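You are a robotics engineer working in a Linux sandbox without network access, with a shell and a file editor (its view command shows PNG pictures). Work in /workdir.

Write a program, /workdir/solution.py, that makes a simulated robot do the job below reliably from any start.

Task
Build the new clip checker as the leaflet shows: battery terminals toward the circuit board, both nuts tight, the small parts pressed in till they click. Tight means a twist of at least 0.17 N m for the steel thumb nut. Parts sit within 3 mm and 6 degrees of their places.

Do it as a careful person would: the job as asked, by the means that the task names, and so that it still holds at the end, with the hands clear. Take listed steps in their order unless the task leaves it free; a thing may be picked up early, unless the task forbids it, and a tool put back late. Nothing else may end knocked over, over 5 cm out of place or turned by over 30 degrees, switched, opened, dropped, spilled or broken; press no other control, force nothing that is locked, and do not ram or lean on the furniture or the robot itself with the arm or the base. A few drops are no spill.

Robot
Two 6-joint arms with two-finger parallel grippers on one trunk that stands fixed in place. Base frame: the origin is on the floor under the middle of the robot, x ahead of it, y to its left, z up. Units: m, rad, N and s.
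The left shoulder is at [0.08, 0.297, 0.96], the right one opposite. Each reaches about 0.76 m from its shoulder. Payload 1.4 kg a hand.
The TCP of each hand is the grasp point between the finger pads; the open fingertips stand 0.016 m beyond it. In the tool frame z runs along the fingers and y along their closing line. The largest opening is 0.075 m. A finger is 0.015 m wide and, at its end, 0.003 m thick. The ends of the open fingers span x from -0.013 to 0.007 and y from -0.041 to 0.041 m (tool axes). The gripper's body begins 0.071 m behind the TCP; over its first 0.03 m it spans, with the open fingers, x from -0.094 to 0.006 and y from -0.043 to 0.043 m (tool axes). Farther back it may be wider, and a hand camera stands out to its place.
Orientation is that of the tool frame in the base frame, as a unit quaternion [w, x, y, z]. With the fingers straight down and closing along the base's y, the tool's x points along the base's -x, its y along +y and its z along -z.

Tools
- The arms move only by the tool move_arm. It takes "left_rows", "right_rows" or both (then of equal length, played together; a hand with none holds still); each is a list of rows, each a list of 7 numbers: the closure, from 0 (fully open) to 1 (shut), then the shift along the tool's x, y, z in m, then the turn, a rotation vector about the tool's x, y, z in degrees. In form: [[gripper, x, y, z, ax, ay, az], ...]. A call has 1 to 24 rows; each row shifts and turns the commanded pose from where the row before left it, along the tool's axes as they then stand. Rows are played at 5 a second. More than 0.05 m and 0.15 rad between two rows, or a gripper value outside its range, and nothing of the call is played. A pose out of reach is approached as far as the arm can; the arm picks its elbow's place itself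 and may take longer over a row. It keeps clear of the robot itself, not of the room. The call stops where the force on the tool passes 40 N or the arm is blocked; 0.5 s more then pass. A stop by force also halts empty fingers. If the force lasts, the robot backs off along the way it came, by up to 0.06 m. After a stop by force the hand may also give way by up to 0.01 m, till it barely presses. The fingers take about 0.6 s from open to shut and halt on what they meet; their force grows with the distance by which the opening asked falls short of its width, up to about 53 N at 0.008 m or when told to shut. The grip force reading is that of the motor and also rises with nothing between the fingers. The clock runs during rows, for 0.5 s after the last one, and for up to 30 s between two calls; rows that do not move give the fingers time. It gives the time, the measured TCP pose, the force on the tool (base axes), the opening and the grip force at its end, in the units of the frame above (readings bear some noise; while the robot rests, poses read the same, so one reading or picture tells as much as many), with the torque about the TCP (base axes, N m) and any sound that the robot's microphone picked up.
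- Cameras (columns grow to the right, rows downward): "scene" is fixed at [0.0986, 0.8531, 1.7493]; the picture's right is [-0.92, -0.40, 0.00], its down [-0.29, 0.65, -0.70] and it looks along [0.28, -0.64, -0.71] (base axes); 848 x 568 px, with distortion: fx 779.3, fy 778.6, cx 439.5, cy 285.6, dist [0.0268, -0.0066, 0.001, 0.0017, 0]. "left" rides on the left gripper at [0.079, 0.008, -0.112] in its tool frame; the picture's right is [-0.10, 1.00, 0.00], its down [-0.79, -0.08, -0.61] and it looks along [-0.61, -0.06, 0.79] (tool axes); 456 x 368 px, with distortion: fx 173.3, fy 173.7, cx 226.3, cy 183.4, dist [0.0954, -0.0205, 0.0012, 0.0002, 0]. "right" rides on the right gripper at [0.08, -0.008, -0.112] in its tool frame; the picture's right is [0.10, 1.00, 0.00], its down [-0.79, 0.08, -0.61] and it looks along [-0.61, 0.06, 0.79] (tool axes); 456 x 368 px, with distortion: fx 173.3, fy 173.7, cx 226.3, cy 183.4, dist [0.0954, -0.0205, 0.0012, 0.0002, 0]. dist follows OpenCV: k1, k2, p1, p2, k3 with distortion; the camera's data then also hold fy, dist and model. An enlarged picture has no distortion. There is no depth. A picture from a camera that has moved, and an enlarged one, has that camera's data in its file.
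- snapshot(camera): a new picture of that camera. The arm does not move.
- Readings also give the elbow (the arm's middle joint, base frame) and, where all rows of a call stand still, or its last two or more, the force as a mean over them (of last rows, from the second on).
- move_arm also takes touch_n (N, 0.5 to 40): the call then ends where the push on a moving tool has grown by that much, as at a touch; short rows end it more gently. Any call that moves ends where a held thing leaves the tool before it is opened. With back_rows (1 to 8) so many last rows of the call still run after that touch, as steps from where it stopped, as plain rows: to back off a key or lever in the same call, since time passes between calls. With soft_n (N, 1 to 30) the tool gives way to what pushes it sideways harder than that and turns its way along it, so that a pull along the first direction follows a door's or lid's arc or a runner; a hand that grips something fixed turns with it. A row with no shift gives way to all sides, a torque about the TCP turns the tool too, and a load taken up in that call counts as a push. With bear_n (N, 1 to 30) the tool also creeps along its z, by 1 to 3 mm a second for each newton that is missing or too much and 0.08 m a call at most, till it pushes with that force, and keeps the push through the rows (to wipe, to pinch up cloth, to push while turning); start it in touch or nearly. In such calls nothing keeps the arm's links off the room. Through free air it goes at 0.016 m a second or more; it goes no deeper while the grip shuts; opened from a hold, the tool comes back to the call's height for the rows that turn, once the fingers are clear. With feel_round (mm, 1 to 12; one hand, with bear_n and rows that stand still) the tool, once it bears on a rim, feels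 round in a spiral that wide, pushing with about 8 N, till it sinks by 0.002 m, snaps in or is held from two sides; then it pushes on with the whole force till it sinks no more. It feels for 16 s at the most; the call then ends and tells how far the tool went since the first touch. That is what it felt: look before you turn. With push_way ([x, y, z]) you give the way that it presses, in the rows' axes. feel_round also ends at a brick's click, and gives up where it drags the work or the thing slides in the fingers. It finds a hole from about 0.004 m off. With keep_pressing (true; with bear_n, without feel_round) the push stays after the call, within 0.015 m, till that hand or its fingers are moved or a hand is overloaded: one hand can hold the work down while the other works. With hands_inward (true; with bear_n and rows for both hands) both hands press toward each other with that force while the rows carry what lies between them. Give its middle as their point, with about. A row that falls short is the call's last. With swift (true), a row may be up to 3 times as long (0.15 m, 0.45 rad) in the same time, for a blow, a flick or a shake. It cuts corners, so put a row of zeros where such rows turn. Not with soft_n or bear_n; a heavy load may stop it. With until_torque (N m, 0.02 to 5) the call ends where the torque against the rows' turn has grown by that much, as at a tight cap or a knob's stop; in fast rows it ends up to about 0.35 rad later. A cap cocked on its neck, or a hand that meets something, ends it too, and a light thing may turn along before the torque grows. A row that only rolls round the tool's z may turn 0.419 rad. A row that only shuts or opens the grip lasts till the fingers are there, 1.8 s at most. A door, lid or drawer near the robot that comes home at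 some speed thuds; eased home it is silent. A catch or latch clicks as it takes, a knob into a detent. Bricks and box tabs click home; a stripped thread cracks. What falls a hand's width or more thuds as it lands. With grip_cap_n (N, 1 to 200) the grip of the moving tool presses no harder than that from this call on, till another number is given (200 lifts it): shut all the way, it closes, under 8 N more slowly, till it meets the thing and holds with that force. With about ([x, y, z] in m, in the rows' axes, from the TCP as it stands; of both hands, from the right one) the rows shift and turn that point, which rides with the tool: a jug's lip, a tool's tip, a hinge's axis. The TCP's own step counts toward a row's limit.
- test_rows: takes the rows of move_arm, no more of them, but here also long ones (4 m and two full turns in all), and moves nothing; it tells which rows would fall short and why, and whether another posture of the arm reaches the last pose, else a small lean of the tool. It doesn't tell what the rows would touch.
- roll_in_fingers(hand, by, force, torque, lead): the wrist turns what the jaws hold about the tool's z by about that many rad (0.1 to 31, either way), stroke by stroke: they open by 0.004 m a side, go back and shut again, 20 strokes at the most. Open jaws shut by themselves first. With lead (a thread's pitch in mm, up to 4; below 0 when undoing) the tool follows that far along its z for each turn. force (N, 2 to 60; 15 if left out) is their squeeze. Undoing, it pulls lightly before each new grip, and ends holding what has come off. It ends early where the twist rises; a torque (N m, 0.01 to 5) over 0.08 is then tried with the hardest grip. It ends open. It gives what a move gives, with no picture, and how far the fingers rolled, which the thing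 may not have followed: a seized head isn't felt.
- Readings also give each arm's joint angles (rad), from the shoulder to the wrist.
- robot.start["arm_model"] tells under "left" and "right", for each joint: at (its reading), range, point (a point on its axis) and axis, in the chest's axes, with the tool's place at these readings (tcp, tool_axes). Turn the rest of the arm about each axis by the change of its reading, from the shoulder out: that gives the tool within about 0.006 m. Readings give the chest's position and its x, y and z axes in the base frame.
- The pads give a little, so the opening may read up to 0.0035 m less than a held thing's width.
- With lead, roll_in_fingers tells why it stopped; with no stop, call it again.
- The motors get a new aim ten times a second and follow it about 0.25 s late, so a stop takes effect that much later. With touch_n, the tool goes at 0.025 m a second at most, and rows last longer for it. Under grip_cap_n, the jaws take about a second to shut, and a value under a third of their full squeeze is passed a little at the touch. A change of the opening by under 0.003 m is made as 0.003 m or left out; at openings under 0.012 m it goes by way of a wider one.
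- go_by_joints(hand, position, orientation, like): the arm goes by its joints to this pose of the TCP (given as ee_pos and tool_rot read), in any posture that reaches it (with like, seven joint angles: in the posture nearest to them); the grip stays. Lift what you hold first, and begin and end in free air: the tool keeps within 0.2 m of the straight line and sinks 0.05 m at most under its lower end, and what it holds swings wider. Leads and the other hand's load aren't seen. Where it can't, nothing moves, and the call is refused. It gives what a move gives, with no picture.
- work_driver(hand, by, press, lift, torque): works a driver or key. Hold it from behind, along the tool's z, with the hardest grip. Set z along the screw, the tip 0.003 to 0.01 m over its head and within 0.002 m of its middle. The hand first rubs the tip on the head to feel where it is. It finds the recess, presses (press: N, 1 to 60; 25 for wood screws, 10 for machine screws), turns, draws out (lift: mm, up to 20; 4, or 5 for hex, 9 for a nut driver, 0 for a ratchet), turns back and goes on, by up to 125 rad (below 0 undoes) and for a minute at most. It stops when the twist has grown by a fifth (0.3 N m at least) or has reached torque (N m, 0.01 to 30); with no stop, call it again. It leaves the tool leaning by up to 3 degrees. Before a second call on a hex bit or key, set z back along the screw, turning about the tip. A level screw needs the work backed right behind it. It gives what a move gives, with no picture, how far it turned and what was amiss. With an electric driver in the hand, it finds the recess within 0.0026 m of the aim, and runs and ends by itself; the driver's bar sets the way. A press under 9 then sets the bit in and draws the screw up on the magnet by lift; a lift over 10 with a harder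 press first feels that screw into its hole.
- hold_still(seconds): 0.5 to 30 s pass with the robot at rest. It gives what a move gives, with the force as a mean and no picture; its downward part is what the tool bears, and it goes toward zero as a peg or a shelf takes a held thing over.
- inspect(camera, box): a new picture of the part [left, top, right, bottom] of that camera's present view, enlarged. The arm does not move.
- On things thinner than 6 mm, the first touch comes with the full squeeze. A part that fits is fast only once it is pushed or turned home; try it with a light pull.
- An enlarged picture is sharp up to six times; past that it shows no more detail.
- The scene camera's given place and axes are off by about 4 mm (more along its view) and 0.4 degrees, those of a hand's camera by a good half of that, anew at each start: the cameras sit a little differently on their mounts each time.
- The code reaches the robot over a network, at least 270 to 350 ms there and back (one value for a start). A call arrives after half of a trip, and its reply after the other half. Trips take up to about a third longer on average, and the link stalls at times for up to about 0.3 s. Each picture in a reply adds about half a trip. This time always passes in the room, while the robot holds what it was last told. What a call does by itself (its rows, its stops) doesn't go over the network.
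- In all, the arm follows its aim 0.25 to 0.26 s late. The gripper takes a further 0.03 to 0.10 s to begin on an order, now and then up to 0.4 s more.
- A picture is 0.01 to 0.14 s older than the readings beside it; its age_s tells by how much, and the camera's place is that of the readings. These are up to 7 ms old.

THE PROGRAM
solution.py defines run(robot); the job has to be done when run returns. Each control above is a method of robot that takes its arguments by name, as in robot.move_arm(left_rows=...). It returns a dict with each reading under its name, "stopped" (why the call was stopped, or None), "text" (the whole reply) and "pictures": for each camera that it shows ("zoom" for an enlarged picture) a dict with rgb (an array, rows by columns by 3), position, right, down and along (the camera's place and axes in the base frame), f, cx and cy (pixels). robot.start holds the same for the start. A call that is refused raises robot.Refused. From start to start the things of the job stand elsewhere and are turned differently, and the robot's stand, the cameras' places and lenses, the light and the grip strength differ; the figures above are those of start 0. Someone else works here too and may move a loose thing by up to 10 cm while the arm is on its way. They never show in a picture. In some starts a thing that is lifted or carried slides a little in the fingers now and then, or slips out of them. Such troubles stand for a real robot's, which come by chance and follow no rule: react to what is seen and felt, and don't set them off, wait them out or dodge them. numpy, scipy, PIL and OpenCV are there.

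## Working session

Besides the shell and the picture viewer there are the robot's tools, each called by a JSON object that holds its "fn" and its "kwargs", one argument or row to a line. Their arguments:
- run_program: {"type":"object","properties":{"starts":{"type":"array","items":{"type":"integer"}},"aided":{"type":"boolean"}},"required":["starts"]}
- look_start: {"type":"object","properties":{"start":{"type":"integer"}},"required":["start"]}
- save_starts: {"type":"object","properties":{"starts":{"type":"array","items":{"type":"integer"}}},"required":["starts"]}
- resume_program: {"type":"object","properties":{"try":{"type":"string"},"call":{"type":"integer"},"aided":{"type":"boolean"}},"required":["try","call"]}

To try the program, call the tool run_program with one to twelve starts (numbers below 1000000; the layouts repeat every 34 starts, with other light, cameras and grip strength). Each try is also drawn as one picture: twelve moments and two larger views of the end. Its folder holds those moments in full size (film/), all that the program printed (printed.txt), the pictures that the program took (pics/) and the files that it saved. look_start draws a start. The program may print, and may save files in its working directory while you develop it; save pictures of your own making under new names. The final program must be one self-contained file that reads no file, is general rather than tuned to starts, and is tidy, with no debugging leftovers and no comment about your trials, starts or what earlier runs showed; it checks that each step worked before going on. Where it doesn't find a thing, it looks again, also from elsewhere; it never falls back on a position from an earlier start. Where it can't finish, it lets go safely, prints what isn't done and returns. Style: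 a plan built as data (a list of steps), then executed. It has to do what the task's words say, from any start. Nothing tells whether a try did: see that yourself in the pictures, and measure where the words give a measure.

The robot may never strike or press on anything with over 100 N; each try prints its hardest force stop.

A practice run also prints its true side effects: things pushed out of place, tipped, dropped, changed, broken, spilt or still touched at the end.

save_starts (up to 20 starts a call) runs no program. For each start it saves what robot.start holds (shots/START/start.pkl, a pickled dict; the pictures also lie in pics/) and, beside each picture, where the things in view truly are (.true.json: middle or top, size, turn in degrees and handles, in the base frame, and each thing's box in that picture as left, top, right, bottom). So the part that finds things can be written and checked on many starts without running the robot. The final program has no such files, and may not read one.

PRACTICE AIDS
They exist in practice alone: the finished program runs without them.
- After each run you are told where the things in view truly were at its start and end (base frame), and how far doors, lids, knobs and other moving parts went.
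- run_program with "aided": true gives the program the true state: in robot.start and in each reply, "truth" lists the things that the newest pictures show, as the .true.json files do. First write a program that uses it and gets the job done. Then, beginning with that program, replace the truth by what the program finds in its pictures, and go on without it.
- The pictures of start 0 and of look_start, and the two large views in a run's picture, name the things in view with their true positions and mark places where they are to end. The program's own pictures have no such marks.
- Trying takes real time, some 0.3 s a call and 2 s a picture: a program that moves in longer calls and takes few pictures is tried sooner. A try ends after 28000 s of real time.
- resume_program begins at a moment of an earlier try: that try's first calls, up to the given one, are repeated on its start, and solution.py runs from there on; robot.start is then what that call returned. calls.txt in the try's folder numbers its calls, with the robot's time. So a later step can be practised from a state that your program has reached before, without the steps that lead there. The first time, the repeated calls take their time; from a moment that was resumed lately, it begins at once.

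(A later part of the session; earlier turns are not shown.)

```bash
cd /workdir/dev; cat src/d_*.py src/e_*.py
```

```text
# ---------------------------------------------------------------- The arms

LOW = np.array([-2.583, -1.535, 0.26, -1.535, 0.035, -2.059])
HIGH = np.array([3.019, 2.059, 3.054, 1.535, 3.106, 2.059])
UPPER_ARM, FOREARM, FOREARM_RISE = 0.264, np.hypot(0.245, 0.06), np.arctan2(0.06, 0.245)
WRIST_DROP, WRIST_TO_TCP = 0.074, np.array([0.044, 0.0, 0.1663])
DOWN = np.diag([-1.0, 1.0, -1.0])
STIFFNESS = np.array([80.0, 80, 80, 10, 10, 10])
DRAG = np.array([3, 6, 5, 4, 5, 4]) * 1e-3
WRIST_MOTORS = np.r_[grid([-35, 0, 45, 88], [-33, 0, 33], [-40, 25]), grid([-38, 38], [-40, 40], [50, 105])] * MM

# Deviations of an arm's faults: joint zeros, sag and play of the joints, its foot's place, and its hand's seat.
FAULTS = np.r_[[0.035] * 6, 1e-5, 0.02, 0.02, 0.12, 0.1, 1e-5, [0.001] * 6, [0.008] * 3, [0.002] * 3, [0.005] * 3]


def links(side, q):
    """The poses of the wrist (before its last two joints) and of the tool; side is 1 for the left arm, else -1."""
    heading = rot(2, -side * q[..., 0])
    upper, fore = q[..., 1], q[..., 1] + q[..., 2] - np.pi / 2 - FOREARM_RISE
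    pitch = q[..., 1] + q[..., 2] + q[..., 3] - np.pi
    out = 0.02 + UPPER_ARM * np.sin(upper) + FOREARM * np.cos(fore) - WRIST_DROP * np.sin(pitch)
    rise = UPPER_ARM * np.cos(upper) - FOREARM * np.sin(fore) - WRIST_DROP * np.cos(pitch)
    centre = heading[..., 0] * out[..., None] + UP * rise[..., None] + (0.06, 0.3 * side, 0.96)
    wrist = heading @ rot(1, pitch)
    tool = wrist @ rot(0, side * (q[..., 4] - np.pi / 2)) @ rot(2, side * q[..., 5]) @ DOWN
    return pose(wrist, centre), pose(tool, centre + tool @ WRIST_TO_TCP)


def forward(side, q):
    return links(side, q)[1]


def inverse(side, T):
    centre = T[..., :3, 3] - T[..., :3, :3] @ WRIST_TO_TCP - (0.06, 0.3 * side, 0.96)
    heading = np.arctan2(centre[..., 1], centre[..., 0])
    M = rot(2, -heading) @ T[..., :3, :3] @ DOWN
    pitch, roll = np.arctan2(M[..., 0, 2], M[..., 2, 2]), np.arctan2(M[..., 1, 0], M[..., 1, 1])
    lean = -np.arcsin(np.clip(M[..., 1, 2], -1, 1))
    out = np.hypot(centre[..., 0], centre[..., 1]) - 0.02 + WRIST_DROP * np.sin(pitch)
    rise = centre[..., 2] + WRIST_DROP * np.cos(pitch)
    bend = np.arccos(np.clip((out ** 2 + rise ** 2 - UPPER_ARM ** 2 - FOREARM ** 2) / (2 * UPPER_ARM * FOREARM), -1, 1))
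    shoulder = np.arctan2(out, rise) - np.arctan2(FOREARM * np.sin(bend), UPPER_ARM + FOREARM * np.cos(bend))
    elbow = bend + FOREARM_RISE
    return np.stack([-side * heading, shoulder, elbow, pitch + np.pi - shoulder - elbow, np.pi / 2 + side * lean,
                     side * roll], -1)


def leeway(q):
    """How far the joints are from their nearest limit."""
    return np.minimum(q - LOW, HIGH - q).min(-1)


def point_rates(side, q, point):
    """How fast a point of the tool moves with each joint: one row a joint."""
    places = forward(side, q[..., None, :] + 1e-5 * np.eye(7, 6, -1)) @ np.r_[point, 1]
    return (places[..., 1:, :3] - places[..., :1, :3]) / 1e-5


def eased(path):
    """A path from its first point on, sped up and slowed down so gently that the soft arm does not swing."""
    weights = np.convolve(np.ones(3) / 3, np.ones(4) / 4)
    padded = np.pad(path, ((4, 6), (0, 0)), 'edge')
    return np.transpose([np.convolve(column, weights, 'valid') for column in padded.T])


def camera_pose(shot):
    axes = Rotation.from_matrix(np.c_[shot['right'], shot['down'], shot['along']]).as_matrix()
    return pose(axes, shot['position'])


class Arm:
    """One arm with its camera. It turns readings into true poses, and true poses into rows."""

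    def __init__(self, robot, name):
        self.robot, self.name, self.side = robot, name, 1 if name == 'left' else -1
        self.read(robot.start)
        self.lens = robot.start['pictures'][name]
        self.eye = inv(forward(self.side, self.joints)) @ camera_pose(self.lens)
        self.faults = np.zeros(len(FAULTS))
        self.ordered, self.in_step = self.joints, False
        self.closure, self.squeeze = 0.0, 200
        self.heard, self.white = '', np.full(3, 128.0)

    def read(self, reply):
        """Takes the joints from a reply, and sharpens their rounded readings by the finer one of the tool's place."""
        q = np.delete(reply[self.name + '_joint angles'], 2)
        rates, miss = point_rates(self.side, q, (0, 0, 0)), reply[self.name + '_ee_pos'] - forward(self.side, q)[:3, 3]
        self.joints = q + rates @ np.linalg.solve(rates.T @ rates + 0.08 * np.eye(3), miss)
        self.opening = reply[self.name + '_gripper_width']
        self.force = np.array(reply.get(self.name + '_mean force', reply[self.name + '_force']))
        self.moment = np.array(reply[self.name + '_moment'])

    def bent(self, q, lag, faults):
        """What the true joint angles have beyond the readings q, while the motors pull ahead by lag."""
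        levers = point_rates(self.side, q, (-0.044, 0, -0.12))[..., 2]
        return faults[:6] - faults[6:12] * levers + faults[12:18] * np.tanh(lag / 0.002)

    def true_pose(self, q, lag=0.0, faults=None):
        faults = self.faults if faults is None else faults
        chain = forward(self.side, q + self.bent(q, lag, faults))
        return shift(*faults[18:21]) @ chain @ nudge(np.eye(4), faults[21:])

    def joints_for(self, T, rounds=2):
        """The readings at which the tool truly stands at T."""
        q = true = inverse(self.side, shift(*-self.faults[18:21]) @ T @ inv(nudge(np.eye(4), self.faults[21:])))
        for _ in range(rounds):
            q = true - self.bent(q, 0.0, self.faults)
        return q

    def rough_joints(self, T):
        return inverse(self.side, shift(*-self.faults[18:21]) @ T) - self.faults[:6]

    @property
    def pose(self):
        return self.true_pose(self.joints, self.ordered - self.joints)

    @property
    def holding(self):
        return self.closure == 1 and self.opening > 5 * MM

    def call(self, control, **arguments):
        try:
            return getattr(self.robot, control)(**arguments)
        except self.robot.Refused as refusal:
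            raise Trouble(f'{control} was refused: {refusal}') from refusal

    def jump(self, q):
        """Goes to joint angles through free air, which also tells for sure what the arm was last ordered."""
        T = forward(self.side, q)
        x, y, z, w = Rotation.from_matrix(T[:3, :3]).as_quat().tolist()
        reply = self.call('go_by_joints', hand=self.name, position=T[:3, 3].tolist(), orientation=[w, x, y, z],
                          like=np.insert(q, 2, 0).tolist())
        self.read(reply)
        self.ordered, self.in_step = (self.joints, False) if reply['stopped'] else (q, True)

    def play(self, path, closure=None, **options):
        """Orders the joints along a path, one row or more for each of its points."""
        self.closure = self.closure if closure is None else closure
        points = [self.ordered]
        for q in np.clip(path, LOW - 0.02, HIGH + 0.02):
            for count in itertools.count(1):
                between = np.linspace(points[-1], q, count + 1)
                tools = forward(self.side, between)
                steps = norm(offset(tools[:-1], tools[1:]).reshape(-1, 2, 3), axis=2)
                if (steps <= (0.047, 0.142)).all():
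                    break
            points += list(between[1:])
        tools = forward(self.side, np.array(points))
        steps = inv(tools[:-1]) @ tools[1:]
        rows = np.c_[np.full(len(steps), self.closure), steps[:, :3, 3], turn_of(steps) / DEG]
        for first in range(0, len(rows), 24):
            reply = self.call('move_arm', **{self.name + '_rows': rows[first:first + 24].tolist()},
                              grip_cap_n=self.squeeze, **options)
            self.read(reply)
            self.heard += reply['text'].lower()
            self.ordered = points[min(first + 24, len(rows))]
            trace_call(self, reply)  # dev
            if reply['stopped']:
                self.ordered, self.in_step = self.joints, False
                raise Trouble(f'the {self.name} arm was stopped: {reply["stopped"]}')

    def sweep(self, way):
        """Follows a way of joint angles at an even pace, in eased stretches."""
        tools = forward(self.side, way)
        steps = np.c_[norm(offset(tools[:-1], tools[1:]).reshape(-1, 2, 3), axis=2), abs(np.diff(way[:, 1:3], axis=0))]
        effort = np.r_[0, np.cumsum((steps / (0.045, 0.135, 0.05, 0.07)).max(1))]
        stops = np.linspace(0, effort[-1], int(effort[-1]) + 2)
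        path = np.transpose([np.interp(stops, effort, column) for column in way.T])
        for first in range(0, len(path) - 1, 18):
            self.play(eased(np.r_[[self.ordered], path[first + 1:first + 19]]))

    def twist(self, path, torque):
        """Follows a path of joint angles till the torque against it has grown by so much. Tells whether it has."""
        try:
            self.play(eased(np.r_[[self.ordered], path]), until_torque=torque)
        except Trouble as stop:
            if 'torque grew' not in str(stop):
                raise
            return True
        return False

    def open_to(self, opening):
        closure = float(np.clip(1 - opening / WIDEST, 0, 1))
        if abs(closure - self.closure) > 0.01:
            self.play([self.ordered] * 2, closure)

    def shut(self, squeeze):
        self.squeeze = squeeze
        self.play([self.ordered] * 5, 1.0)

    def glide(self, T, pace=8 * MM):
        """Moves the tool to T along a straight line, by so much a row."""
        now = self.pose
        way = offset(now, T)
        count = int(max(norm(way[:3]) / pace, norm(way[3:]) / (8 * pace))) + 1
        path = self.joints_for(nudge(now, np.linspace(0, 1, count + 1)[:, None] * way))
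        path += self.joints - path[0]
        lag = DRAG * np.clip(np.diff(path, axis=0) * count / 0.004, -1, 1)
        self.play(eased(np.r_[[self.ordered], path[1:] + lag]))

    def correct(self, T, onward):
        """Orders half of the way that the tool still lacks to T, and all of the way from there to onward."""
        here, there, after = self.joints_for(np.array([self.pose, T, onward]))
        self.play([self.ordered + (there - here) / 2 + after - there])

    def miss(self, T, point):
        """Where a point of the tool is, from where the pose T would put it."""
        return (self.pose - T)[:3] @ np.r_[point, 1]

    def settle(self, T, within, point=FINGERTIP * UP, tries=6):
        """Corrects what friction leaves over, till a point of the tool is where T puts it."""
        for _ in range(tries):
            if norm(self.miss(T, point) * (1, 1, 0.5)) > within:
                self.correct(T, T)

    def lower(self, T, beyond, point):
        """Lowers the tool in small steps till it meets something, or is beyond T by so much. Gives its height over T."""
        height = self.miss(T, point)[2]
        for _ in range(40):
            self.correct(shift(z=height) @ T, shift(z=height - 1.5 * MM) @ T)
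            before, height = height, self.miss(T, point)[2]
            lag = (forward(self.side, self.joints) - forward(self.side, self.ordered))[2] @ np.r_[point, 1]
            trace('    lower', self.miss(T, point) * 1e3, 'lag', lag * 1e3, 'F', self.force)  # dev
            if height < -beyond or (lag > 7 * MM and before - height < 0.7 * MM):
                break
        return height

    def bear(self, force, T, point):
        """Pushes straight down with a point of the tool, which stays in line with the pose T."""
        here, there = self.joints_for(np.array([self.pose, shift(z=self.miss(T, point)[2]) @ T]))
        order = self.joints + there - here - force * point_rates(self.side, self.joints, point)[:, 2] / STIFFNESS
        self.play(np.linspace(self.ordered, order, 4)[1:])

    def picture(self, point, radius):
        """An enlarged picture of what lies within radius of a point."""
        local = move(inv(self.pose @ self.eye), point)
        ray = local[:2] / local[2]
        spread = 1 + ray @ ray * (self.lens['dist'][0] + ray @ ray * self.lens['dist'][1])
        size = np.array(self.lens['rgb'].shape[1::-1])
        half = size * np.clip(self.lens['f'] * radius * norm(local) / local[2] ** 2 / size[1], 1 / 12, 1 / 2)
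        middle = np.clip((self.lens['cx'], self.lens['cy']) + self.lens['f'] * ray * spread, half, size - half)
        box = np.r_[middle - half, middle + half].round().astype(int).tolist()
        shot = self.call('inspect', camera=self.name, box=box)['pictures']['zoom']
        picture = Picture(shot['rgb'], shot['f'], (shot['cx'], shot['cy']), self.pose @ self.eye, self.white)
        trace_picture(self, picture)  # dev
        return picture

    def find_fingers(self):
        """Corrects the camera's mount by where it sees the open fingers."""
        picture = self.picture(self.pose[:3, 3], 0.05)
        shape, spread = fingers(self.opening), deviation(2.5, 0.2)
        fit = polish(shape, refine(shape, self.pose, [picture], spread), [picture], spread, spread / 2, 6, self.pose)
        trace_fit('fingers', shape, fit, [picture])  # dev
        if fit.share > 0.25:
            self.eye = inv(fit.pose) @ picture.camera

    def calibrate(self, sightings, case, anchored):
        """Fits the faults to sightings of the case (joints, lag, its pose in the camera). Gives the case's pose."""
        q, lag, seen = (np.array(column) for column in zip(*sightings))
        loose = deviation((50, 50, 0), (0, 0, 6)) * (not anchored)

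        def misses(x):
            faults = x[6:] * FAULTS
            found = self.true_pose(q, lag, faults) @ self.eye @ seen
            miss = offset(found, nudge(case, x[:6] * loose)) / deviation(0.5, 0.15)
            return np.r_[(miss / (1 + (miss / 3) ** 2) ** 0.25).ravel(), x]

        x = least_squares(misses, np.r_[np.zeros(6), self.faults / FAULTS], max_nfev=40).x
        self.faults = x[6:] * FAULTS
        self.residual = misses(x)[:6 * len(q)].reshape(-1, 6) * deviation(0.5, 0.15)  # dev
        return nudge(case, x[:6] * loose)
# ---------------------------------------------------------------- The parts and the bench

HALF_TURN = [np.eye(3), rot(2, np.pi)]
SPINS = list(rot(2, np.arange(24) * 15 * DEG))
UPRIGHT, ON_END, ON_SIDE, UPSIDE_DOWN = np.eye(3), rot(1, np.pi / 2), rot(0, np.pi / 2), rot(1, np.pi)
ANY_FACE = [UPRIGHT, ON_END, ON_SIDE, UPSIDE_DOWN]


@dataclass(eq=False)
class Kind:
    """A sort of part: its shape and tint, the turns that leave it as it was, and the faces it can rest on.

    The fingers take it by a box of the size grip about grip_at (mm), and stay above floor (mm) if it has one.
    """
    shape: Shape
    tint: tuple
    symmetry: list
    rests: list
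    grip: tuple
    grip_at: tuple = (0, 0, 0)
    floor: float = None
    squeeze: float = 30

    @property
    def round(self):
        return len(self.symmetry) >= len(SPINS)

    def tint_miss(self, tint):
        """How far a tint is from this kind's, which glare may pale."""
        return norm(tint - np.linspace(0.45, 1.05, 13)[:, None] * self.tint, axis=1).min()

    @cached_property
    def look_alikes(self):
        """The turns about the part's middle that change how it lies, but hardly its outline."""
        size, middle = self.shape.high - self.shape.low, shift(*(self.shape.high + self.shape.low) / 2)
        turns = Rotation.create_group('O').as_matrix().round()
        turns = sorted((R for R in turns if abs(abs(R) @ size - size).max() < 3.5 * MM), key=lambda R: -np.trace(R))
        return middle @ pose(self.distinct(turns)) @ inv(middle)

    def distinct(self, turns):
        """Those of the turns that the part's symmetry does not make the same as an earlier one."""
        found = {}
        for R in turns:
            alike = (R @ np.array(self.symmetry))[:, :, 2 * self.round:].round(3)
            found.setdefault(min(tuple(S.ravel()) for S in alike), R)
        return np.array(list(found.values()))

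    def resembles(self, other):
        return self.tint == other.tint and abs(self.shape.radius - other.shape.radius) < 5 * MM

    def nearest(self, T, wanted):
        """Of the poses that look like T, the one that is turned least from wanted."""
        alike = T @ pose(self.symmetry)
        T = alike[np.argmax(np.sum(alike[:, :3, :3] * wanted[:3, :3], (1, 2)))]
        return nudge(pose(wanted[:3, :3], T[:3, 3]), np.r_[0, 0, 0, swing(wanted[:3, 2], T[:3, 2])]) if self.round else T

    @lru_cache(None)
    def orientations(self, step, tilts=()):
        """All distinct ways to lie on a face or tilted from it by one of the tilts, step degrees apart."""
        leans = [np.eye(3)] + [rot(axis, sign * tilt * DEG) for tilt in tilts
                               for axis, sign in ([(1, 1), (1, -1)] if self.round else grid([0, 1], [1, -1]))]
        return self.distinct(rot(2, yaw * DEG) @ lean @ rest
                             for lean, rest, yaw in itertools.product(leans, self.rests, np.arange(0, 360, step)))

    def levelled(self, T, within):
        """The pose turned to lie flat on a face, if it is within so many degrees of that."""
        ups = np.array([rest[2] @ alike for rest in self.rests for alike in self.symmetry])
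        up = ups[np.argmax(ups @ T[2, :3])]
        if self.round and abs(up[2]) < 0.5:
            up = unit(T[2, :3] * (1, 1, 0))
        turn = swing(T[:3, :3] @ up, UP)
        return nudge(T, np.r_[0, 0, 0, turn]) if norm(turn) < within * DEG else None

    def resting(self, R, place, level):
        """Poses with these orientations over a place, with their lowest point on a level."""
        return pose(R, np.r_[place[:2], level] - UP * (R[..., 2, :] @ self.shape.points.T).min(-1)[..., None])


def both_ways(symmetry):
    return symmetry + [R @ rot(0, np.pi) for R in symmetry]


GREY = (0.03, 0.0)
KINDS = {
    'panel': Kind(PANEL, GREY, [UPRIGHT], [UPRIGHT], (37.8, 35.7, 11), (-25, 18, 9), floor=5, squeeze=45),
    'circuit board': Kind(BOARD, (-0.5, -0.42), [UPRIGHT], [UPRIGHT], (14.8, 21.8, 16.6), (-13.6, 0, 10.3), floor=7.4),
    'battery': Kind(BATTERY, GREY, both_ways([UPRIGHT]), [UPRIGHT, ON_SIDE], (46, 26, 17), (-1.5, 0, 0)),
    'ballast': Kind(BALLAST, GREY, both_ways(HALF_TURN), [UPRIGHT, ON_SIDE], (50, 30, 16), squeeze=45),
    'nest': Kind(NEST, (-0.29, 0.23), HALF_TURN, ANY_FACE, (30, 28, 22.6), squeeze=45),
    'nut': Kind(NUT, GREY, SPINS, [UPRIGHT, ON_END, UPSIDE_DOWN], (24.4, 24.4, 9), (0, 0, 2)),
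    'rocker': Kind(ROCKER, GREY, HALF_TURN, ANY_FACE, (22, 15, 15), (0, 0, -1.5), squeeze=45),
    'relay': Kind(RELAY, (0.62, -0.88), HALF_TURN, ANY_FACE, (15, 19, 18), squeeze=45),
    'key top': Kind(KEY, (-0.46, 0.56), both_ways(SPINS), [UPRIGHT, ON_END], (18, 18, 15), squeeze=45),
    'buzzer': Kind(BUZZER, GREY, SPINS, [UPRIGHT, ON_END, UPSIDE_DOWN], (16, 16, 15), (0, 0, 0.5), squeeze=45),
    **{colour + ' lens': Kind(LENS, tint, SPINS, [UPRIGHT, ON_END, UPSIDE_DOWN], (14, 14, 13), (0, 0, -1.6), squeeze=45)
       for colour, tint in (('red', (1.2, -0.13)), ('green', (-0.96, -0.63)), ('orange', (0.37, -1.2)))},
}


@dataclass(eq=False)
class Part:
    """A loose part: its pose if that is known, where it was last seen, and the grips that failed on it."""
    name: str
    pose: np.ndarray = None
    last: np.ndarray = None
    failed: list = field(default_factory=list)

    def lose(self):
        self.pose, self.last = None, self.last if self.pose is None else self.pose[:3, 3]

    @property
    def kind(self):
        return KINDS[self.name]


def slabs(sizes):
    """Boxes that stand on the table, each from its length, width, top, x and y."""
    return Shape(*[boxed(length, width, [(0, -10), (0, top), (None, top)], x, y) for length, width, top, x, y in sizes])


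# Heights of the table and of the mat that carries the case; what stands round the case, in its frame.
TABLE, MAT = 0.740, 0.7497
MAT_SIZE, MAT_MIDDLE = np.array([510, 310]), np.array([0, -45])
WORK_AREA = np.array([[-310, -250], [305, 188]]) * MM
CORNER_BLOCKS = slabs([(36, 13, 13, 75 * i, 66.5 * j) for i, j in grid([-1, 1], [-1, 1])]
                      + [(13, 36, 13, 86.5 * i, 55 * j) for i, j in grid([-1, 1], [-1, 1])])
MAT_SLAB = slabs([(*MAT_SIZE, 0, *MAT_MIDDLE)])
SURROUNDINGS = slabs([(220, 220, 30, -388, -48), (170, 190, 90, -390, -48), (220, 210, 32, 386, -55)]
                     + [(620, 300, 25 * k, 40, 325 + 10 * k) for k in range(1, 14)])
SHELF_FRONT, SHELF_TOP, TALLEST_PART = 0.166, 0.862, 0.021


class Relief:
    """The height of everything on the bench, a cell to a millimetre.

    Its layers are exact, grown a little (near), grown more (wide), and high enough for a part anywhere (safe).
    """
    CORNER, CELLS = np.array([-0.2, -0.8]), np.array([1300, 1600])

    def __init__(self, things, surroundings=(), clearing=None):
        """clearing is a point round which the surroundings are known to leave the table bare."""
        self.exact = np.full(self.CELLS, TABLE, np.float32)
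        self.draw(surroundings)
        if clearing is not None:
            cv2.circle(self.exact, self.cells(clearing)[::-1].tolist(), 32, TABLE, -1)
        self.draw(things)
        self.exact[:int((SHELF_FRONT - self.CORNER[0]) / MM)] = SHELF_TOP
        for shoulder in self.cells(np.array([(0.06, 0.3), (0.06, -0.3)])):
            cv2.circle(self.exact, shoulder[::-1].tolist(), 65, 1.0, -1)
        self.near, self.wide = (cv2.dilate(self.exact, cv2.getStructuringElement(cv2.MORPH_ELLIPSE, (n, n)))
                                for n in (5, 13))
        self.safe = np.maximum(self.wide, MAT + TALLEST_PART)

    def draw(self, things):
        tops = [quad for shape, T in things for quad in move(T, shape.quads)[shape.normals @ T[2, :3] > 0.05]]
        for quad in sorted(tops, key=lambda quad: quad[:, 2].max()):
            cv2.fillConvexPoly(self.exact, self.cells(quad)[:, ::-1].astype(np.int32), float(quad[:, 2].max()))

    def cells(self, points):
        return np.clip(((points[..., :2] - self.CORNER) / MM + 0.5).astype(int), 0, self.CELLS - 1)

    def height(self, layer, points):
        cells = self.cells(points)
        return layer[cells[..., 0], cells[..., 1]]

    def gap(self, layer, T, points):
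        """How far points, carried by each pose, stay above a layer."""
        points = move(T, points)
        return (points[..., 2] - self.height(layer, points)).min(-1)

    def room(self, arm, tools, opening, layer):
        """The gap under the fingers' ends, by the given layer, and under the rest of the hand, for each pose."""
        ends, rest = hand_points(round(opening / MM))
        wrists = links(arm.side, inverse(arm.side, tools))[0]
        return self.gap(layer, tools, ends), np.minimum(self.gap(self.wide, tools, rest),
                                                        self.gap(self.wide, wrists, WRIST_MOTORS))


class Bench:
    """What is known of the things on the table: the loose parts, and the case with all that is built into it."""

    def __init__(self, parts):
        self.parts, self.case = parts, None
        self.assembly, self.seats = CASE, {'case': np.eye(4)}

    def build_in(self, part, seat):
        """Notes that a part now sits at this pose in the case's frame."""
        self.parts.remove(part)
        self.seats[part.name] = seat
        self.assembly = Shape(*self.assembly.lofts, *[move(seat, rings) for rings in part.kind.shape.lofts])

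    def things(self, without=None):
        loose = [(part.kind.shape, part.pose) for part in self.parts if part.pose is not None and part is not without]
        return [(self.assembly, self.case)] + loose

    def relief(self, without=None):
        clearing = None if without is None or without.pose is None else without.pose[:3, 3]
        return Relief(self.things(without) + [(CORNER_BLOCKS, self.case), (MAT_SLAB, self.case)],
                      [(SURROUNDINGS, self.case)], clearing)

    def mat_depth(self, point):
        """How far a point lies inside the mat's rim; below zero outside it."""
        return (MAT_SIZE * MM / 2 - abs(move(inv(self.case), point)[..., :2] - MAT_MIDDLE * MM)).min(-1)
```

```bash
cd /workdir/dev; cat src/f_*.py src/g_*.py
```

```text
# ---------------------------------------------------------------- Moving about and taking pictures

def leaning(heading, pitch, sideways=0.0):
    """The tool's axes with its back toward heading and its fingers leaning that way by pitch (degrees)."""
    return rot(2, heading * DEG) @ rot(1, -pitch * DEG) @ rot(0, sideways * DEG) @ DOWN


VIEW_GRID = grid(np.arange(0, 360, 15), np.arange(-40, 46, 12), [-24, -12, 0, 12, 24])
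VIEW_AXES = leaning(*VIEW_GRID.T)


class Mover:
    """Moves one arm at a time over the bench, while the other one waits at the side."""

    def __init__(self, robot, bench):
        self.robot, self.bench = robot, bench
        self.arms = [Arm(robot, name) for name in ('left', 'right')]
        self.active = None

    @staticmethod
    def waiting_joints(arm):
        return inverse(arm.side, pose(leaning(50 * arm.side, 0), (0.22, 0.55 * arm.side, 1.0)))

    def activate(self, arm):
        """Makes this arm, or none, the only one over the bench."""
        if self.active not in (None, arm):
            self.travel(self.active, self.waiting_joints(self.active))
        self.active = arm

    def travel(self, arm, goal, load=None, margin=12 * MM):
        """Goes to the joint angles goal, over whatever is in the way. load is a part and its pose in the tool."""
        self.activate(arm)
        relief = self.bench.relief(load and load[0])
        if not arm.in_step:
            arm.glide(shift(z=0.03) @ arm.pose)
            arm.jump(arm.joints)

        def room(tools):
            gaps = [*relief.room(arm, tools, max(arm.opening, 0), relief.safe)]
            return np.min(gaps + ([relief.gap(relief.safe, tools @ load[1], load[0].kind.shape.bulk)] if load else []), 0)

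        along = np.linspace(0, 1, int(abs(goal - arm.joints) @ (0.5, 0.4, 0.4, 0.25, 0.2, 0.12) / (7 * MM)) + 3)
        line = arm.joints + along[:, None] * (goal - arm.joints)
        tools = arm.true_pose(line)
        lack, way = margin - room(tools), line
        for extra in np.arange(0, 0.1, 0.015) if lack.max() > 0 else ():
            first = max(lack[0], 0) + np.arange(0, 0.25, 0.005)
            last = np.maximum(((lack[1:] - first[:, None] * (1 - along[1:])) / along[1:]).max(1), 0)
            k = np.argmin(first + last)
            lift = first[k] + (last[k] - first[k]) * along + extra
            way = np.clip(arm.joints_for(shift(z=lift) @ tools), LOW + 0.01, HIGH - 0.01)
            if room(arm.true_pose(way)).min() > 0.6 * margin:
                break
        else:
            if lack.max() > 0:
                raise Trouble(f'no free way for the {arm.name} arm')
        for stretch in (np.array([line[0], way[0]]), way, np.array([way[-1], goal])):
            if np.ptp(stretch, axis=0).max() > 0.003:
                arm.sweep(stretch)

    def viewpoints(self, arm, relief, point, distance, toward, aims):
        """Joint angles that show a point from a direction near toward, and their costs; the best come first."""
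        rays = np.c_[-np.sin(np.array(aims) * DEG), np.zeros(len(aims)), np.cos(np.array(aims) * DEG)]
        axes = np.repeat(VIEW_AXES, len(aims), 0)
        back = -np.einsum('nij,nj->ni', axes, np.tile(rays, (len(VIEW_AXES), 1)))
        tools = pose(axes, point + distance * back - axes @ arm.eye[:3, 3])
        q = arm.rough_joints(tools)
        cost = (np.arccos(np.clip(back @ toward, -1, 1)) / (12 * DEG)) ** 2 + 0.5 * abs(q - arm.joints).sum(1)
        cost += 2 * (1 + axes[:, 2, 2]) + 4 * np.maximum(0.8 - q[:, 2], 0)
        order = np.nonzero(leeway(q) > 0.06)[0]
        order = order[np.argsort(cost[order])][:400]
        sight = point + np.arange(0.015, distance, 0.004)[:, None] * back[order, None]
        free = (sight[..., 2] - relief.height(relief.wide, sight)).min(1) > 0
        order = order[free & (np.min(relief.room(arm, tools[order], WIDEST, relief.safe), 0) > 13 * MM)]
        return arm.joints_for(tools[order]), cost[order]

    def view(self, point, radius, distance, toward=UP, part=None):
        """Takes a picture of a point, or of the part there, from the best place that an arm can reach."""
        relief, options = self.bench.relief(part), []
        for arm, farther in itertools.product(self.arms, (0, 0.04, 0.1)):
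            q, cost = self.viewpoints(arm, relief, point, distance + farther, toward, (6, 13, 20))
            if len(q):
                options.append((cost[0] + 50 * farther + (arm is not self.active) - 8 * point[1] * arm.side, arm, q[0]))
        if not options:
            raise Trouble('no arm can look there')
        _, arm, q = min(options, key=lambda option: option[0])
        self.travel(arm, q)
        arm.open_to(WIDEST)
        return self.picture(arm, point, radius, self.bench.things(part))

    @staticmethod
    def picture(arm, point, radius, screens):
        """A picture that knows what the fingers and the screens, each a shape and its pose, hide in it."""
        picture = arm.picture(point, radius)
        near = [(shape, T) for shape, T in screens if norm(T[:3, 3] - point) < 0.06 + shape.radius + radius]
        picture.hide_behind(near + [(fingers(arm.opening), arm.pose)])
        return picture
# ---------------------------------------------------------------- Finding the case and the parts

class Finder(Mover):
    """Finds out where the case and the parts truly are."""

    def find_case(self, arm):
        """Looks over the table from above till the case shows."""
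        for place in [(0.46, 0.05), (0.46, -0.08), (0.46, 0.2), (0.58, 0.05), (0.35, 0.05)]:
            heading = np.arctan2(place[1] - 0.3 * arm.side, place[0]) / DEG
            axes = leaning(heading, 22)
            eye = np.r_[place, MAT] + 0.38 * (leaning(heading, 32) @ -UP)
            arm.jump(np.clip(arm.joints_for(pose(axes, eye - axes @ arm.eye[:3, 3])), LOW + 0.05, HIGH - 0.05))
            self.active = arm
            picture = arm.picture(np.r_[place, MAT], 0.17)
            guesses = [pose(rot(2, yaw * DEG), (place[0] + x, place[1] + y, MAT))
                       for x, y, yaw in grid([-0.08, 0, 0.08], [-0.08, 0, 0.08], np.arange(0, 360, 6))]
            spread = deviation(15, 5)
            fit = locate(CASE, guesses, [picture], 0.05, spread, 12)
            fit = polish(CASE, fit, [picture], spread, deviation(2, 2), 10)
            trace_fit('case', CASE, fit, [picture])  # dev
            if fit.share > 0.36 and fit.length > 900:
                heading = fit.pose[:3, 0]
                return pose(rot(2, np.arctan2(heading[1], heading[0])), np.r_[fit.pose[:2, 3], MAT])
        raise Trouble('the case is nowhere to be seen')

    def calibration_postures(self, arm, count):
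        """Postures that show the case and differ as much as they can, in the order of a short tour."""
        relief, middle = self.bench.relief(), self.bench.case[:3, 3] + 0.02 * UP
        towards = [unit(np.r_[x, y, 2.2]) for x, y in grid([-1, 0, 1], [-1, 0, 1])]
        q = np.concatenate([self.viewpoints(arm, relief, middle, distance, toward, (10, 17))[0]
                            for distance in (0.23, 0.3) for toward in towards])
        tools = arm.true_pose(q)
        q = q[(np.min(relief.room(arm, tools, WIDEST, relief.wide), 0) > 0.04) & (tools[:, 2, 3] > MAT + 0.085)
              & ((tools @ arm.eye)[:, 2, 3] > MAT + 0.18)]
        chosen = [arm.joints]
        for _ in range(count):
            chosen.append(q[np.argmax(norm((q[:, None] - chosen) * (2, 1, 1, 1, 2, 0.7), axis=2).min(1))])
        tour = [chosen.pop(0)]
        while chosen:
            tour.append(chosen.pop(np.argmin(abs(np.array(chosen) - tour[-1]).max(1))))
        return tour[1:]

    def calibrate(self, arm, anchored):
        """Learns how an arm's readings are off, from pictures of the case in many postures."""
        bench, shots, sightings = self.bench, [], []
        for q in self.calibration_postures(arm, 11):
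            self.travel(arm, q)
            if not shots:
                arm.find_fingers()
            picture = arm.picture(bench.case[:3, 3] + 0.02 * UP, 0.13 if len(sightings) < 2 else 0.105)
            picture.hide_behind([(fingers(arm.opening), arm.pose)])
            shots.append((picture, arm.joints, arm.ordered - arm.joints, arm.opening))
            turns = [-4, -2, 0, 2, 4] if len(sightings) < 2 else [-1.5, 0, 1.5]
            guesses = [nudge(bench.case, np.r_[0, 0, 0, turn * DEG]) for turn in grid(turns, turns, turns)]
            spread = deviation(15, 5)
            fit = locate(CASE, guesses, [picture], 0.05, spread, 4)
            fit = polish(CASE, fit, [picture], spread, deviation(1, 1.5), 8)
            if fit.share > 0.35:
                sightings.append((*shots[-1][1:3], picture.view @ fit.pose))
                bench.case = arm.calibrate(sightings, bench.case, anchored)
        for _ in range(2):
            sightings, tones = [], []
            for picture, q, lag, opening in shots:
                tool = arm.true_pose(q, lag)
                picture.stand(tool @ arm.eye)
                picture.hide_behind([(fingers(opening), tool)])
                fit = refine(CASE, bench.case, [picture], deviation(5, 2), reaches=(5, 3, 3))
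                fit = polish(CASE, fit, [picture], deviation(5, 2), deviation(0.7, 0.5), 2)
                if fit.share > 0.35:
                    sightings.append((q, lag, picture.view @ fit.pose))
                    tones.append(picture.colour(move(fit.pose, 0.8 * CASE.points), 70))
            if len(sightings) < 7:
                raise Trouble(f'the {arm.name} camera does not show the case well')
            bench.case = arm.calibrate(sightings, bench.case, anchored)
        arm.white = np.median(tones, 0)
        trace('calibrated', arm.name, len(sightings), 'rms', arm.residual.std(0) * 1e3, 'faults', arm.faults * 1e3, 'case', bench.case[:3, 3] * 1e3, 'worst', abs(arm.residual[:, :3]).max(1) * 1e3)  # dev

    def get_bearings(self):
        for arm in self.arms:
            arm.jump(self.waiting_joints(arm))
            arm.open_to(WIDEST)
        self.bench.case = self.find_case(self.arms[0])
        for arm in self.arms:
            self.calibrate(arm, anchored=arm is not self.arms[0])

    def survey_places(self, between=False):
        """Places whose pictures cover the work area, in the order of a tour; or places between those."""
        (u0, v0), (u1, v1) = 0.9 * WORK_AREA if between else WORK_AREA
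        us, vs = np.linspace(u0, u1, 11)[1 - between::2], np.linspace(v0, v1, 9)[1 - between::2]
        places = [(u, v, 0.005) for k, u in enumerate(us) for v in vs[::(-1) ** k]]
        return move(self.bench.case, np.array(places[::-1]))

    def guesses(self, kind, spot, step, tilts):
        """Poses in which a part may lie at a spot: flat, or also tilted where the mat's rim is near."""
        depth = self.bench.mat_depth(spot) / (kind.shape.radius + 4 * MM)
        level = TABLE + (MAT - TABLE) * np.clip(0.6 + depth, 0, 1)
        return kind.resting(kind.orientations(step, tilts if abs(depth) < 1 else ()), spot, level)

    def open_spots(self, tiles, known):
        """Spots of the work area that none of the known things explains; those in a tile's middle come first."""
        relief = Relief(known)
        spots = [(norm(tile.project(spot) / tile.size - 0.5), spot) for tile in tiles for spot in tile.spots
                 if tile.shows(spot, 3 * MM) and relief.height(relief.wide, spot) < MAT]
        spots = np.array([spot for _, spot in sorted(spots, key=lambda pair: pair[0])]).reshape(-1, 3)
        places = move(inv(self.bench.case), spots)[:, :2]
        return spots[((places > WORK_AREA[0]) & (places < WORK_AREA[1])).all(1)]

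    def matches(self, name, spots, tiles):
        """Rough fits of a kind of part near those of the spots that have its colour."""
        kind, done = KINDS[name], []
        radius = kind.shape.radius
        around = np.c_[grid([-1, 0, 1], [-1, 0, 1]), np.zeros(9)]
        for spot in spots:
            if any(norm(spot - other) < np.clip(0.6 * radius, 8 * MM, 25 * MM) for other in done):
                continue
            pictures = sorted((tile for tile in tiles if tile.shows(spot, 3 * MM)),
                              key=lambda tile: abs(tile.project(spot) / tile.size - 0.5).max())[:2]
            if min(kind.tint_miss(pictures[0].tint(spot + 5 * MM * aside + 2 * MM * around)) for aside in around) > 0.16:
                continue
            done.append(spot)
            guesses = self.guesses(kind, spot, 5 if radius > 0.06 else 10 if radius > 0.025 else 15, (30,) * kind.round)
            spread, reach = deviation((5, 5, 3), 10 if radius < 0.06 else 4), 0.25 * radius + min(0.8 * radius, 25 * MM)
            fit = locate(kind.shape, guesses, pictures, reach, spread, 3, slack=2 * MM)
            miss = min(kind.tint_miss(picture.tint(move(fit.pose, 0.7 * kind.shape.points))) for picture in pictures)
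            trace_match(name, fit, miss, pictures)  # dev
            if fit.share > 0.33 and miss < 0.14:
                yield name, fit

    def leads(self, parts, tiles, duds):
        """The likeliest place for each of the parts, as names and poses; large parts are looked for first."""
        known, leads = self.bench.things() + [(CORNER_BLOCKS, self.bench.case)], []
        for least, most in ((0.06, 1), (0.04, 0.06), (0.02, 0.04), (0, 0.02)):
            names = [part.name for part in parts if least < part.kind.shape.radius <= most]
            spots = self.open_spots(tiles, known) if names else []
            found = [match for name in dict.fromkeys(names) for match in self.matches(name, spots, tiles)]
            for name, fit in sorted(found, key=lambda match: -match[1].worth * match[1].share):
                others = [(shape, T) for shape, T in known if shape is not CORNER_BLOCKS]
                others += [(shape, T) for shape, T in duds if shape is KINDS[name].shape]
                if name in names and all(norm((fit.pose - T)[:2, 3]) > shape.high[:2].min() + 5 * MM for shape, T in others):
                    names.remove(name)
                    leads.append((name, fit.pose))
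                    known.append((KINDS[name].shape, fit.pose))
                    trace('lead', name, f'{fit.share:.2f}', fit.pose[:3, 3] * 1e3)  # dev
        return leads

    def close_view(self, kind, T, pictures, border=16 * MM, part=None):
        """Adds a close picture of a part, from above or from another side than the earlier ones."""
        point, radius, toward = T[:3, 3], kind.shape.radius, UP
        if pictures:
            heading = np.arctan2(point[1] - 0.3 * self.active.side, point[0])
            sides = rot(2, heading + np.array([-2.2, 2.2, -1.2, 1.2, np.pi])) @ unit(np.array([0.7, 0, 1]))
            taken = unit(np.array([picture.camera[:3, 3] for picture in pictures]) - point)
            toward = sides[np.argmin((sides @ taken.T).max(1))]
        pictures.append(self.view(point, radius + border, 0.17 + 0.4 * radius, toward, part))

    def close_fits(self, kind, spot, pictures):
        """Fits of the different ways in which a part may lie in close pictures, best first."""
        shape = kind.shape
        tilts = (18, 36, 54) if kind.round else (18, 36) if shape.radius < 0.03 else (18,) * (shape.radius < 0.04)
        options = dict(spread=deviation((5, 5, 3), 10 if shape.radius < 0.06 else 4), slack=1.5 * MM)
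        fit = locate(shape, self.guesses(kind, spot, 4 if shape.radius > 0.04 else 10, tilts), pictures, 12 * MM,
                     keep=12, **options)
        fits = []
        for flip in kind.look_alikes[:1 if shape.radius > 0.04 else None]:
            start = refine(shape, fit.pose @ flip, pictures, slips=fit.slips, **options)
            fits.append(polish(shape, start, pictures, jolt=deviation(0.5, 0.05 / shape.radius), tries=5, **options))
        if shape is BATTERY:
            return [max(fits, key=lambda fit: sum(picture.colour(move(fit.pose, GOLD_BAND), 90) @ (1, 0, -1)
                                                  for picture in pictures))]
        return sorted(fits, key=lambda fit: -fit.worth)

    def set_down(self, kind, fit, pictures):
        """The pose of a fit, made to rest on the mat or table, and to lie flat there if it nearly does."""
        depth = self.bench.mat_depth(fit.pose[:3, 3])
        astride = abs(depth) < kind.shape.radius + 3 * MM
        T = kind.levelled(fit.pose, (3 if astride else 8) * min(1, 0.03 / kind.shape.radius))
        if T is None:
            return kind.resting(fit.pose[:3, :3], fit.pose[:3, 3], TABLE if astride or depth < 0 else MAT)
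        T = refine(kind.shape, T, pictures, deviation(3, (0.01, 0.01, 4)), slack=1.5 * MM, slips=fit.slips).pose
        return kind.resting(T[:3, :3], T[:3, 3], MAT if depth > -4 * MM else TABLE)

    def examine(self, parts, name, T):
        """Looks closely at a lead. Gives the one of the parts that lies there, with its pose set, or None."""
        pictures = []
        for _ in range(2):
            self.close_view(KINDS[name], T, pictures)
        rivals = {part.name: part for part in parts if part.kind.resembles(KINDS[name])}
        fits = {part: self.close_fits(part.kind, T[:3, 3], pictures) for part in rivals.values()}
        part = max(fits, key=lambda part: fits[part][0].share * fits[part][0].worth)
        ways = fits[part]
        while len(pictures) < 4 and (0.33 < ways[0].share < 0.47 or ways[1:] and ways[1].worth > 0.88 * ways[0].worth):
            self.close_view(part.kind, ways[0].pose, pictures)
            ways = self.close_fits(part.kind, ways[0].pose[:3, 3], pictures)
        trace_fit(part.name, part.kind.shape, ways[0], pictures, 'lead', name, 'ways', np.array([w.worth / ways[0].worth for w in ways[1:4]]), 'rivals', {p.name: round(float(f[0].share), 2) for p, f in fits.items() if p is not part})  # dev
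        if ways[0].share > 0.38:
            part.pose = self.set_down(part.kind, ways[0], pictures)
            return part

    def search(self, parts, tours):
        """Looks over the places of one tour after the other, till all of these parts are found."""
        missing, duds, tiles = list(parts), [], []
        for part in parts:
            part.lose()
        for places in tours:
            for place in places if missing else ():
                with suppress(Trouble):
                    tiles.append(self.view(place, 0.083, 0.26))
            for _ in range(3):
                leads = self.leads(missing, tiles, duds) if missing else []
                for name, T in sorted(leads, key=lambda lead: -lead[1][1, 3] * self.active.side):
                    duds.append((KINDS[name].shape, T))
                    if any(part.kind.resembles(KINDS[name]) for part in missing):
                        with suppress(Trouble):
                            found = self.examine(missing, name, T)
                            missing = [part for part in missing if part is not found]
        trace('missing', [part.name for part in missing])  # dev

    def survey(self):
        self.search(self.bench.parts, [self.survey_places(), self.survey_places(between=True)])

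    def find_again(self, part):
        """Looks for a part where it was last seen, round there, and at last for all parts everywhere."""
        if part.last is not None:
            places = self.survey_places()
            near = norm((places - part.last)[:, :2], axis=1) < 0.16
            self.search([part], [[part.last], places[near], places[~near]])
        if part.pose is None:
            self.survey()
        if part.pose is None:
            raise Hopeless(f'the {part.name} is nowhere to be seen')
```

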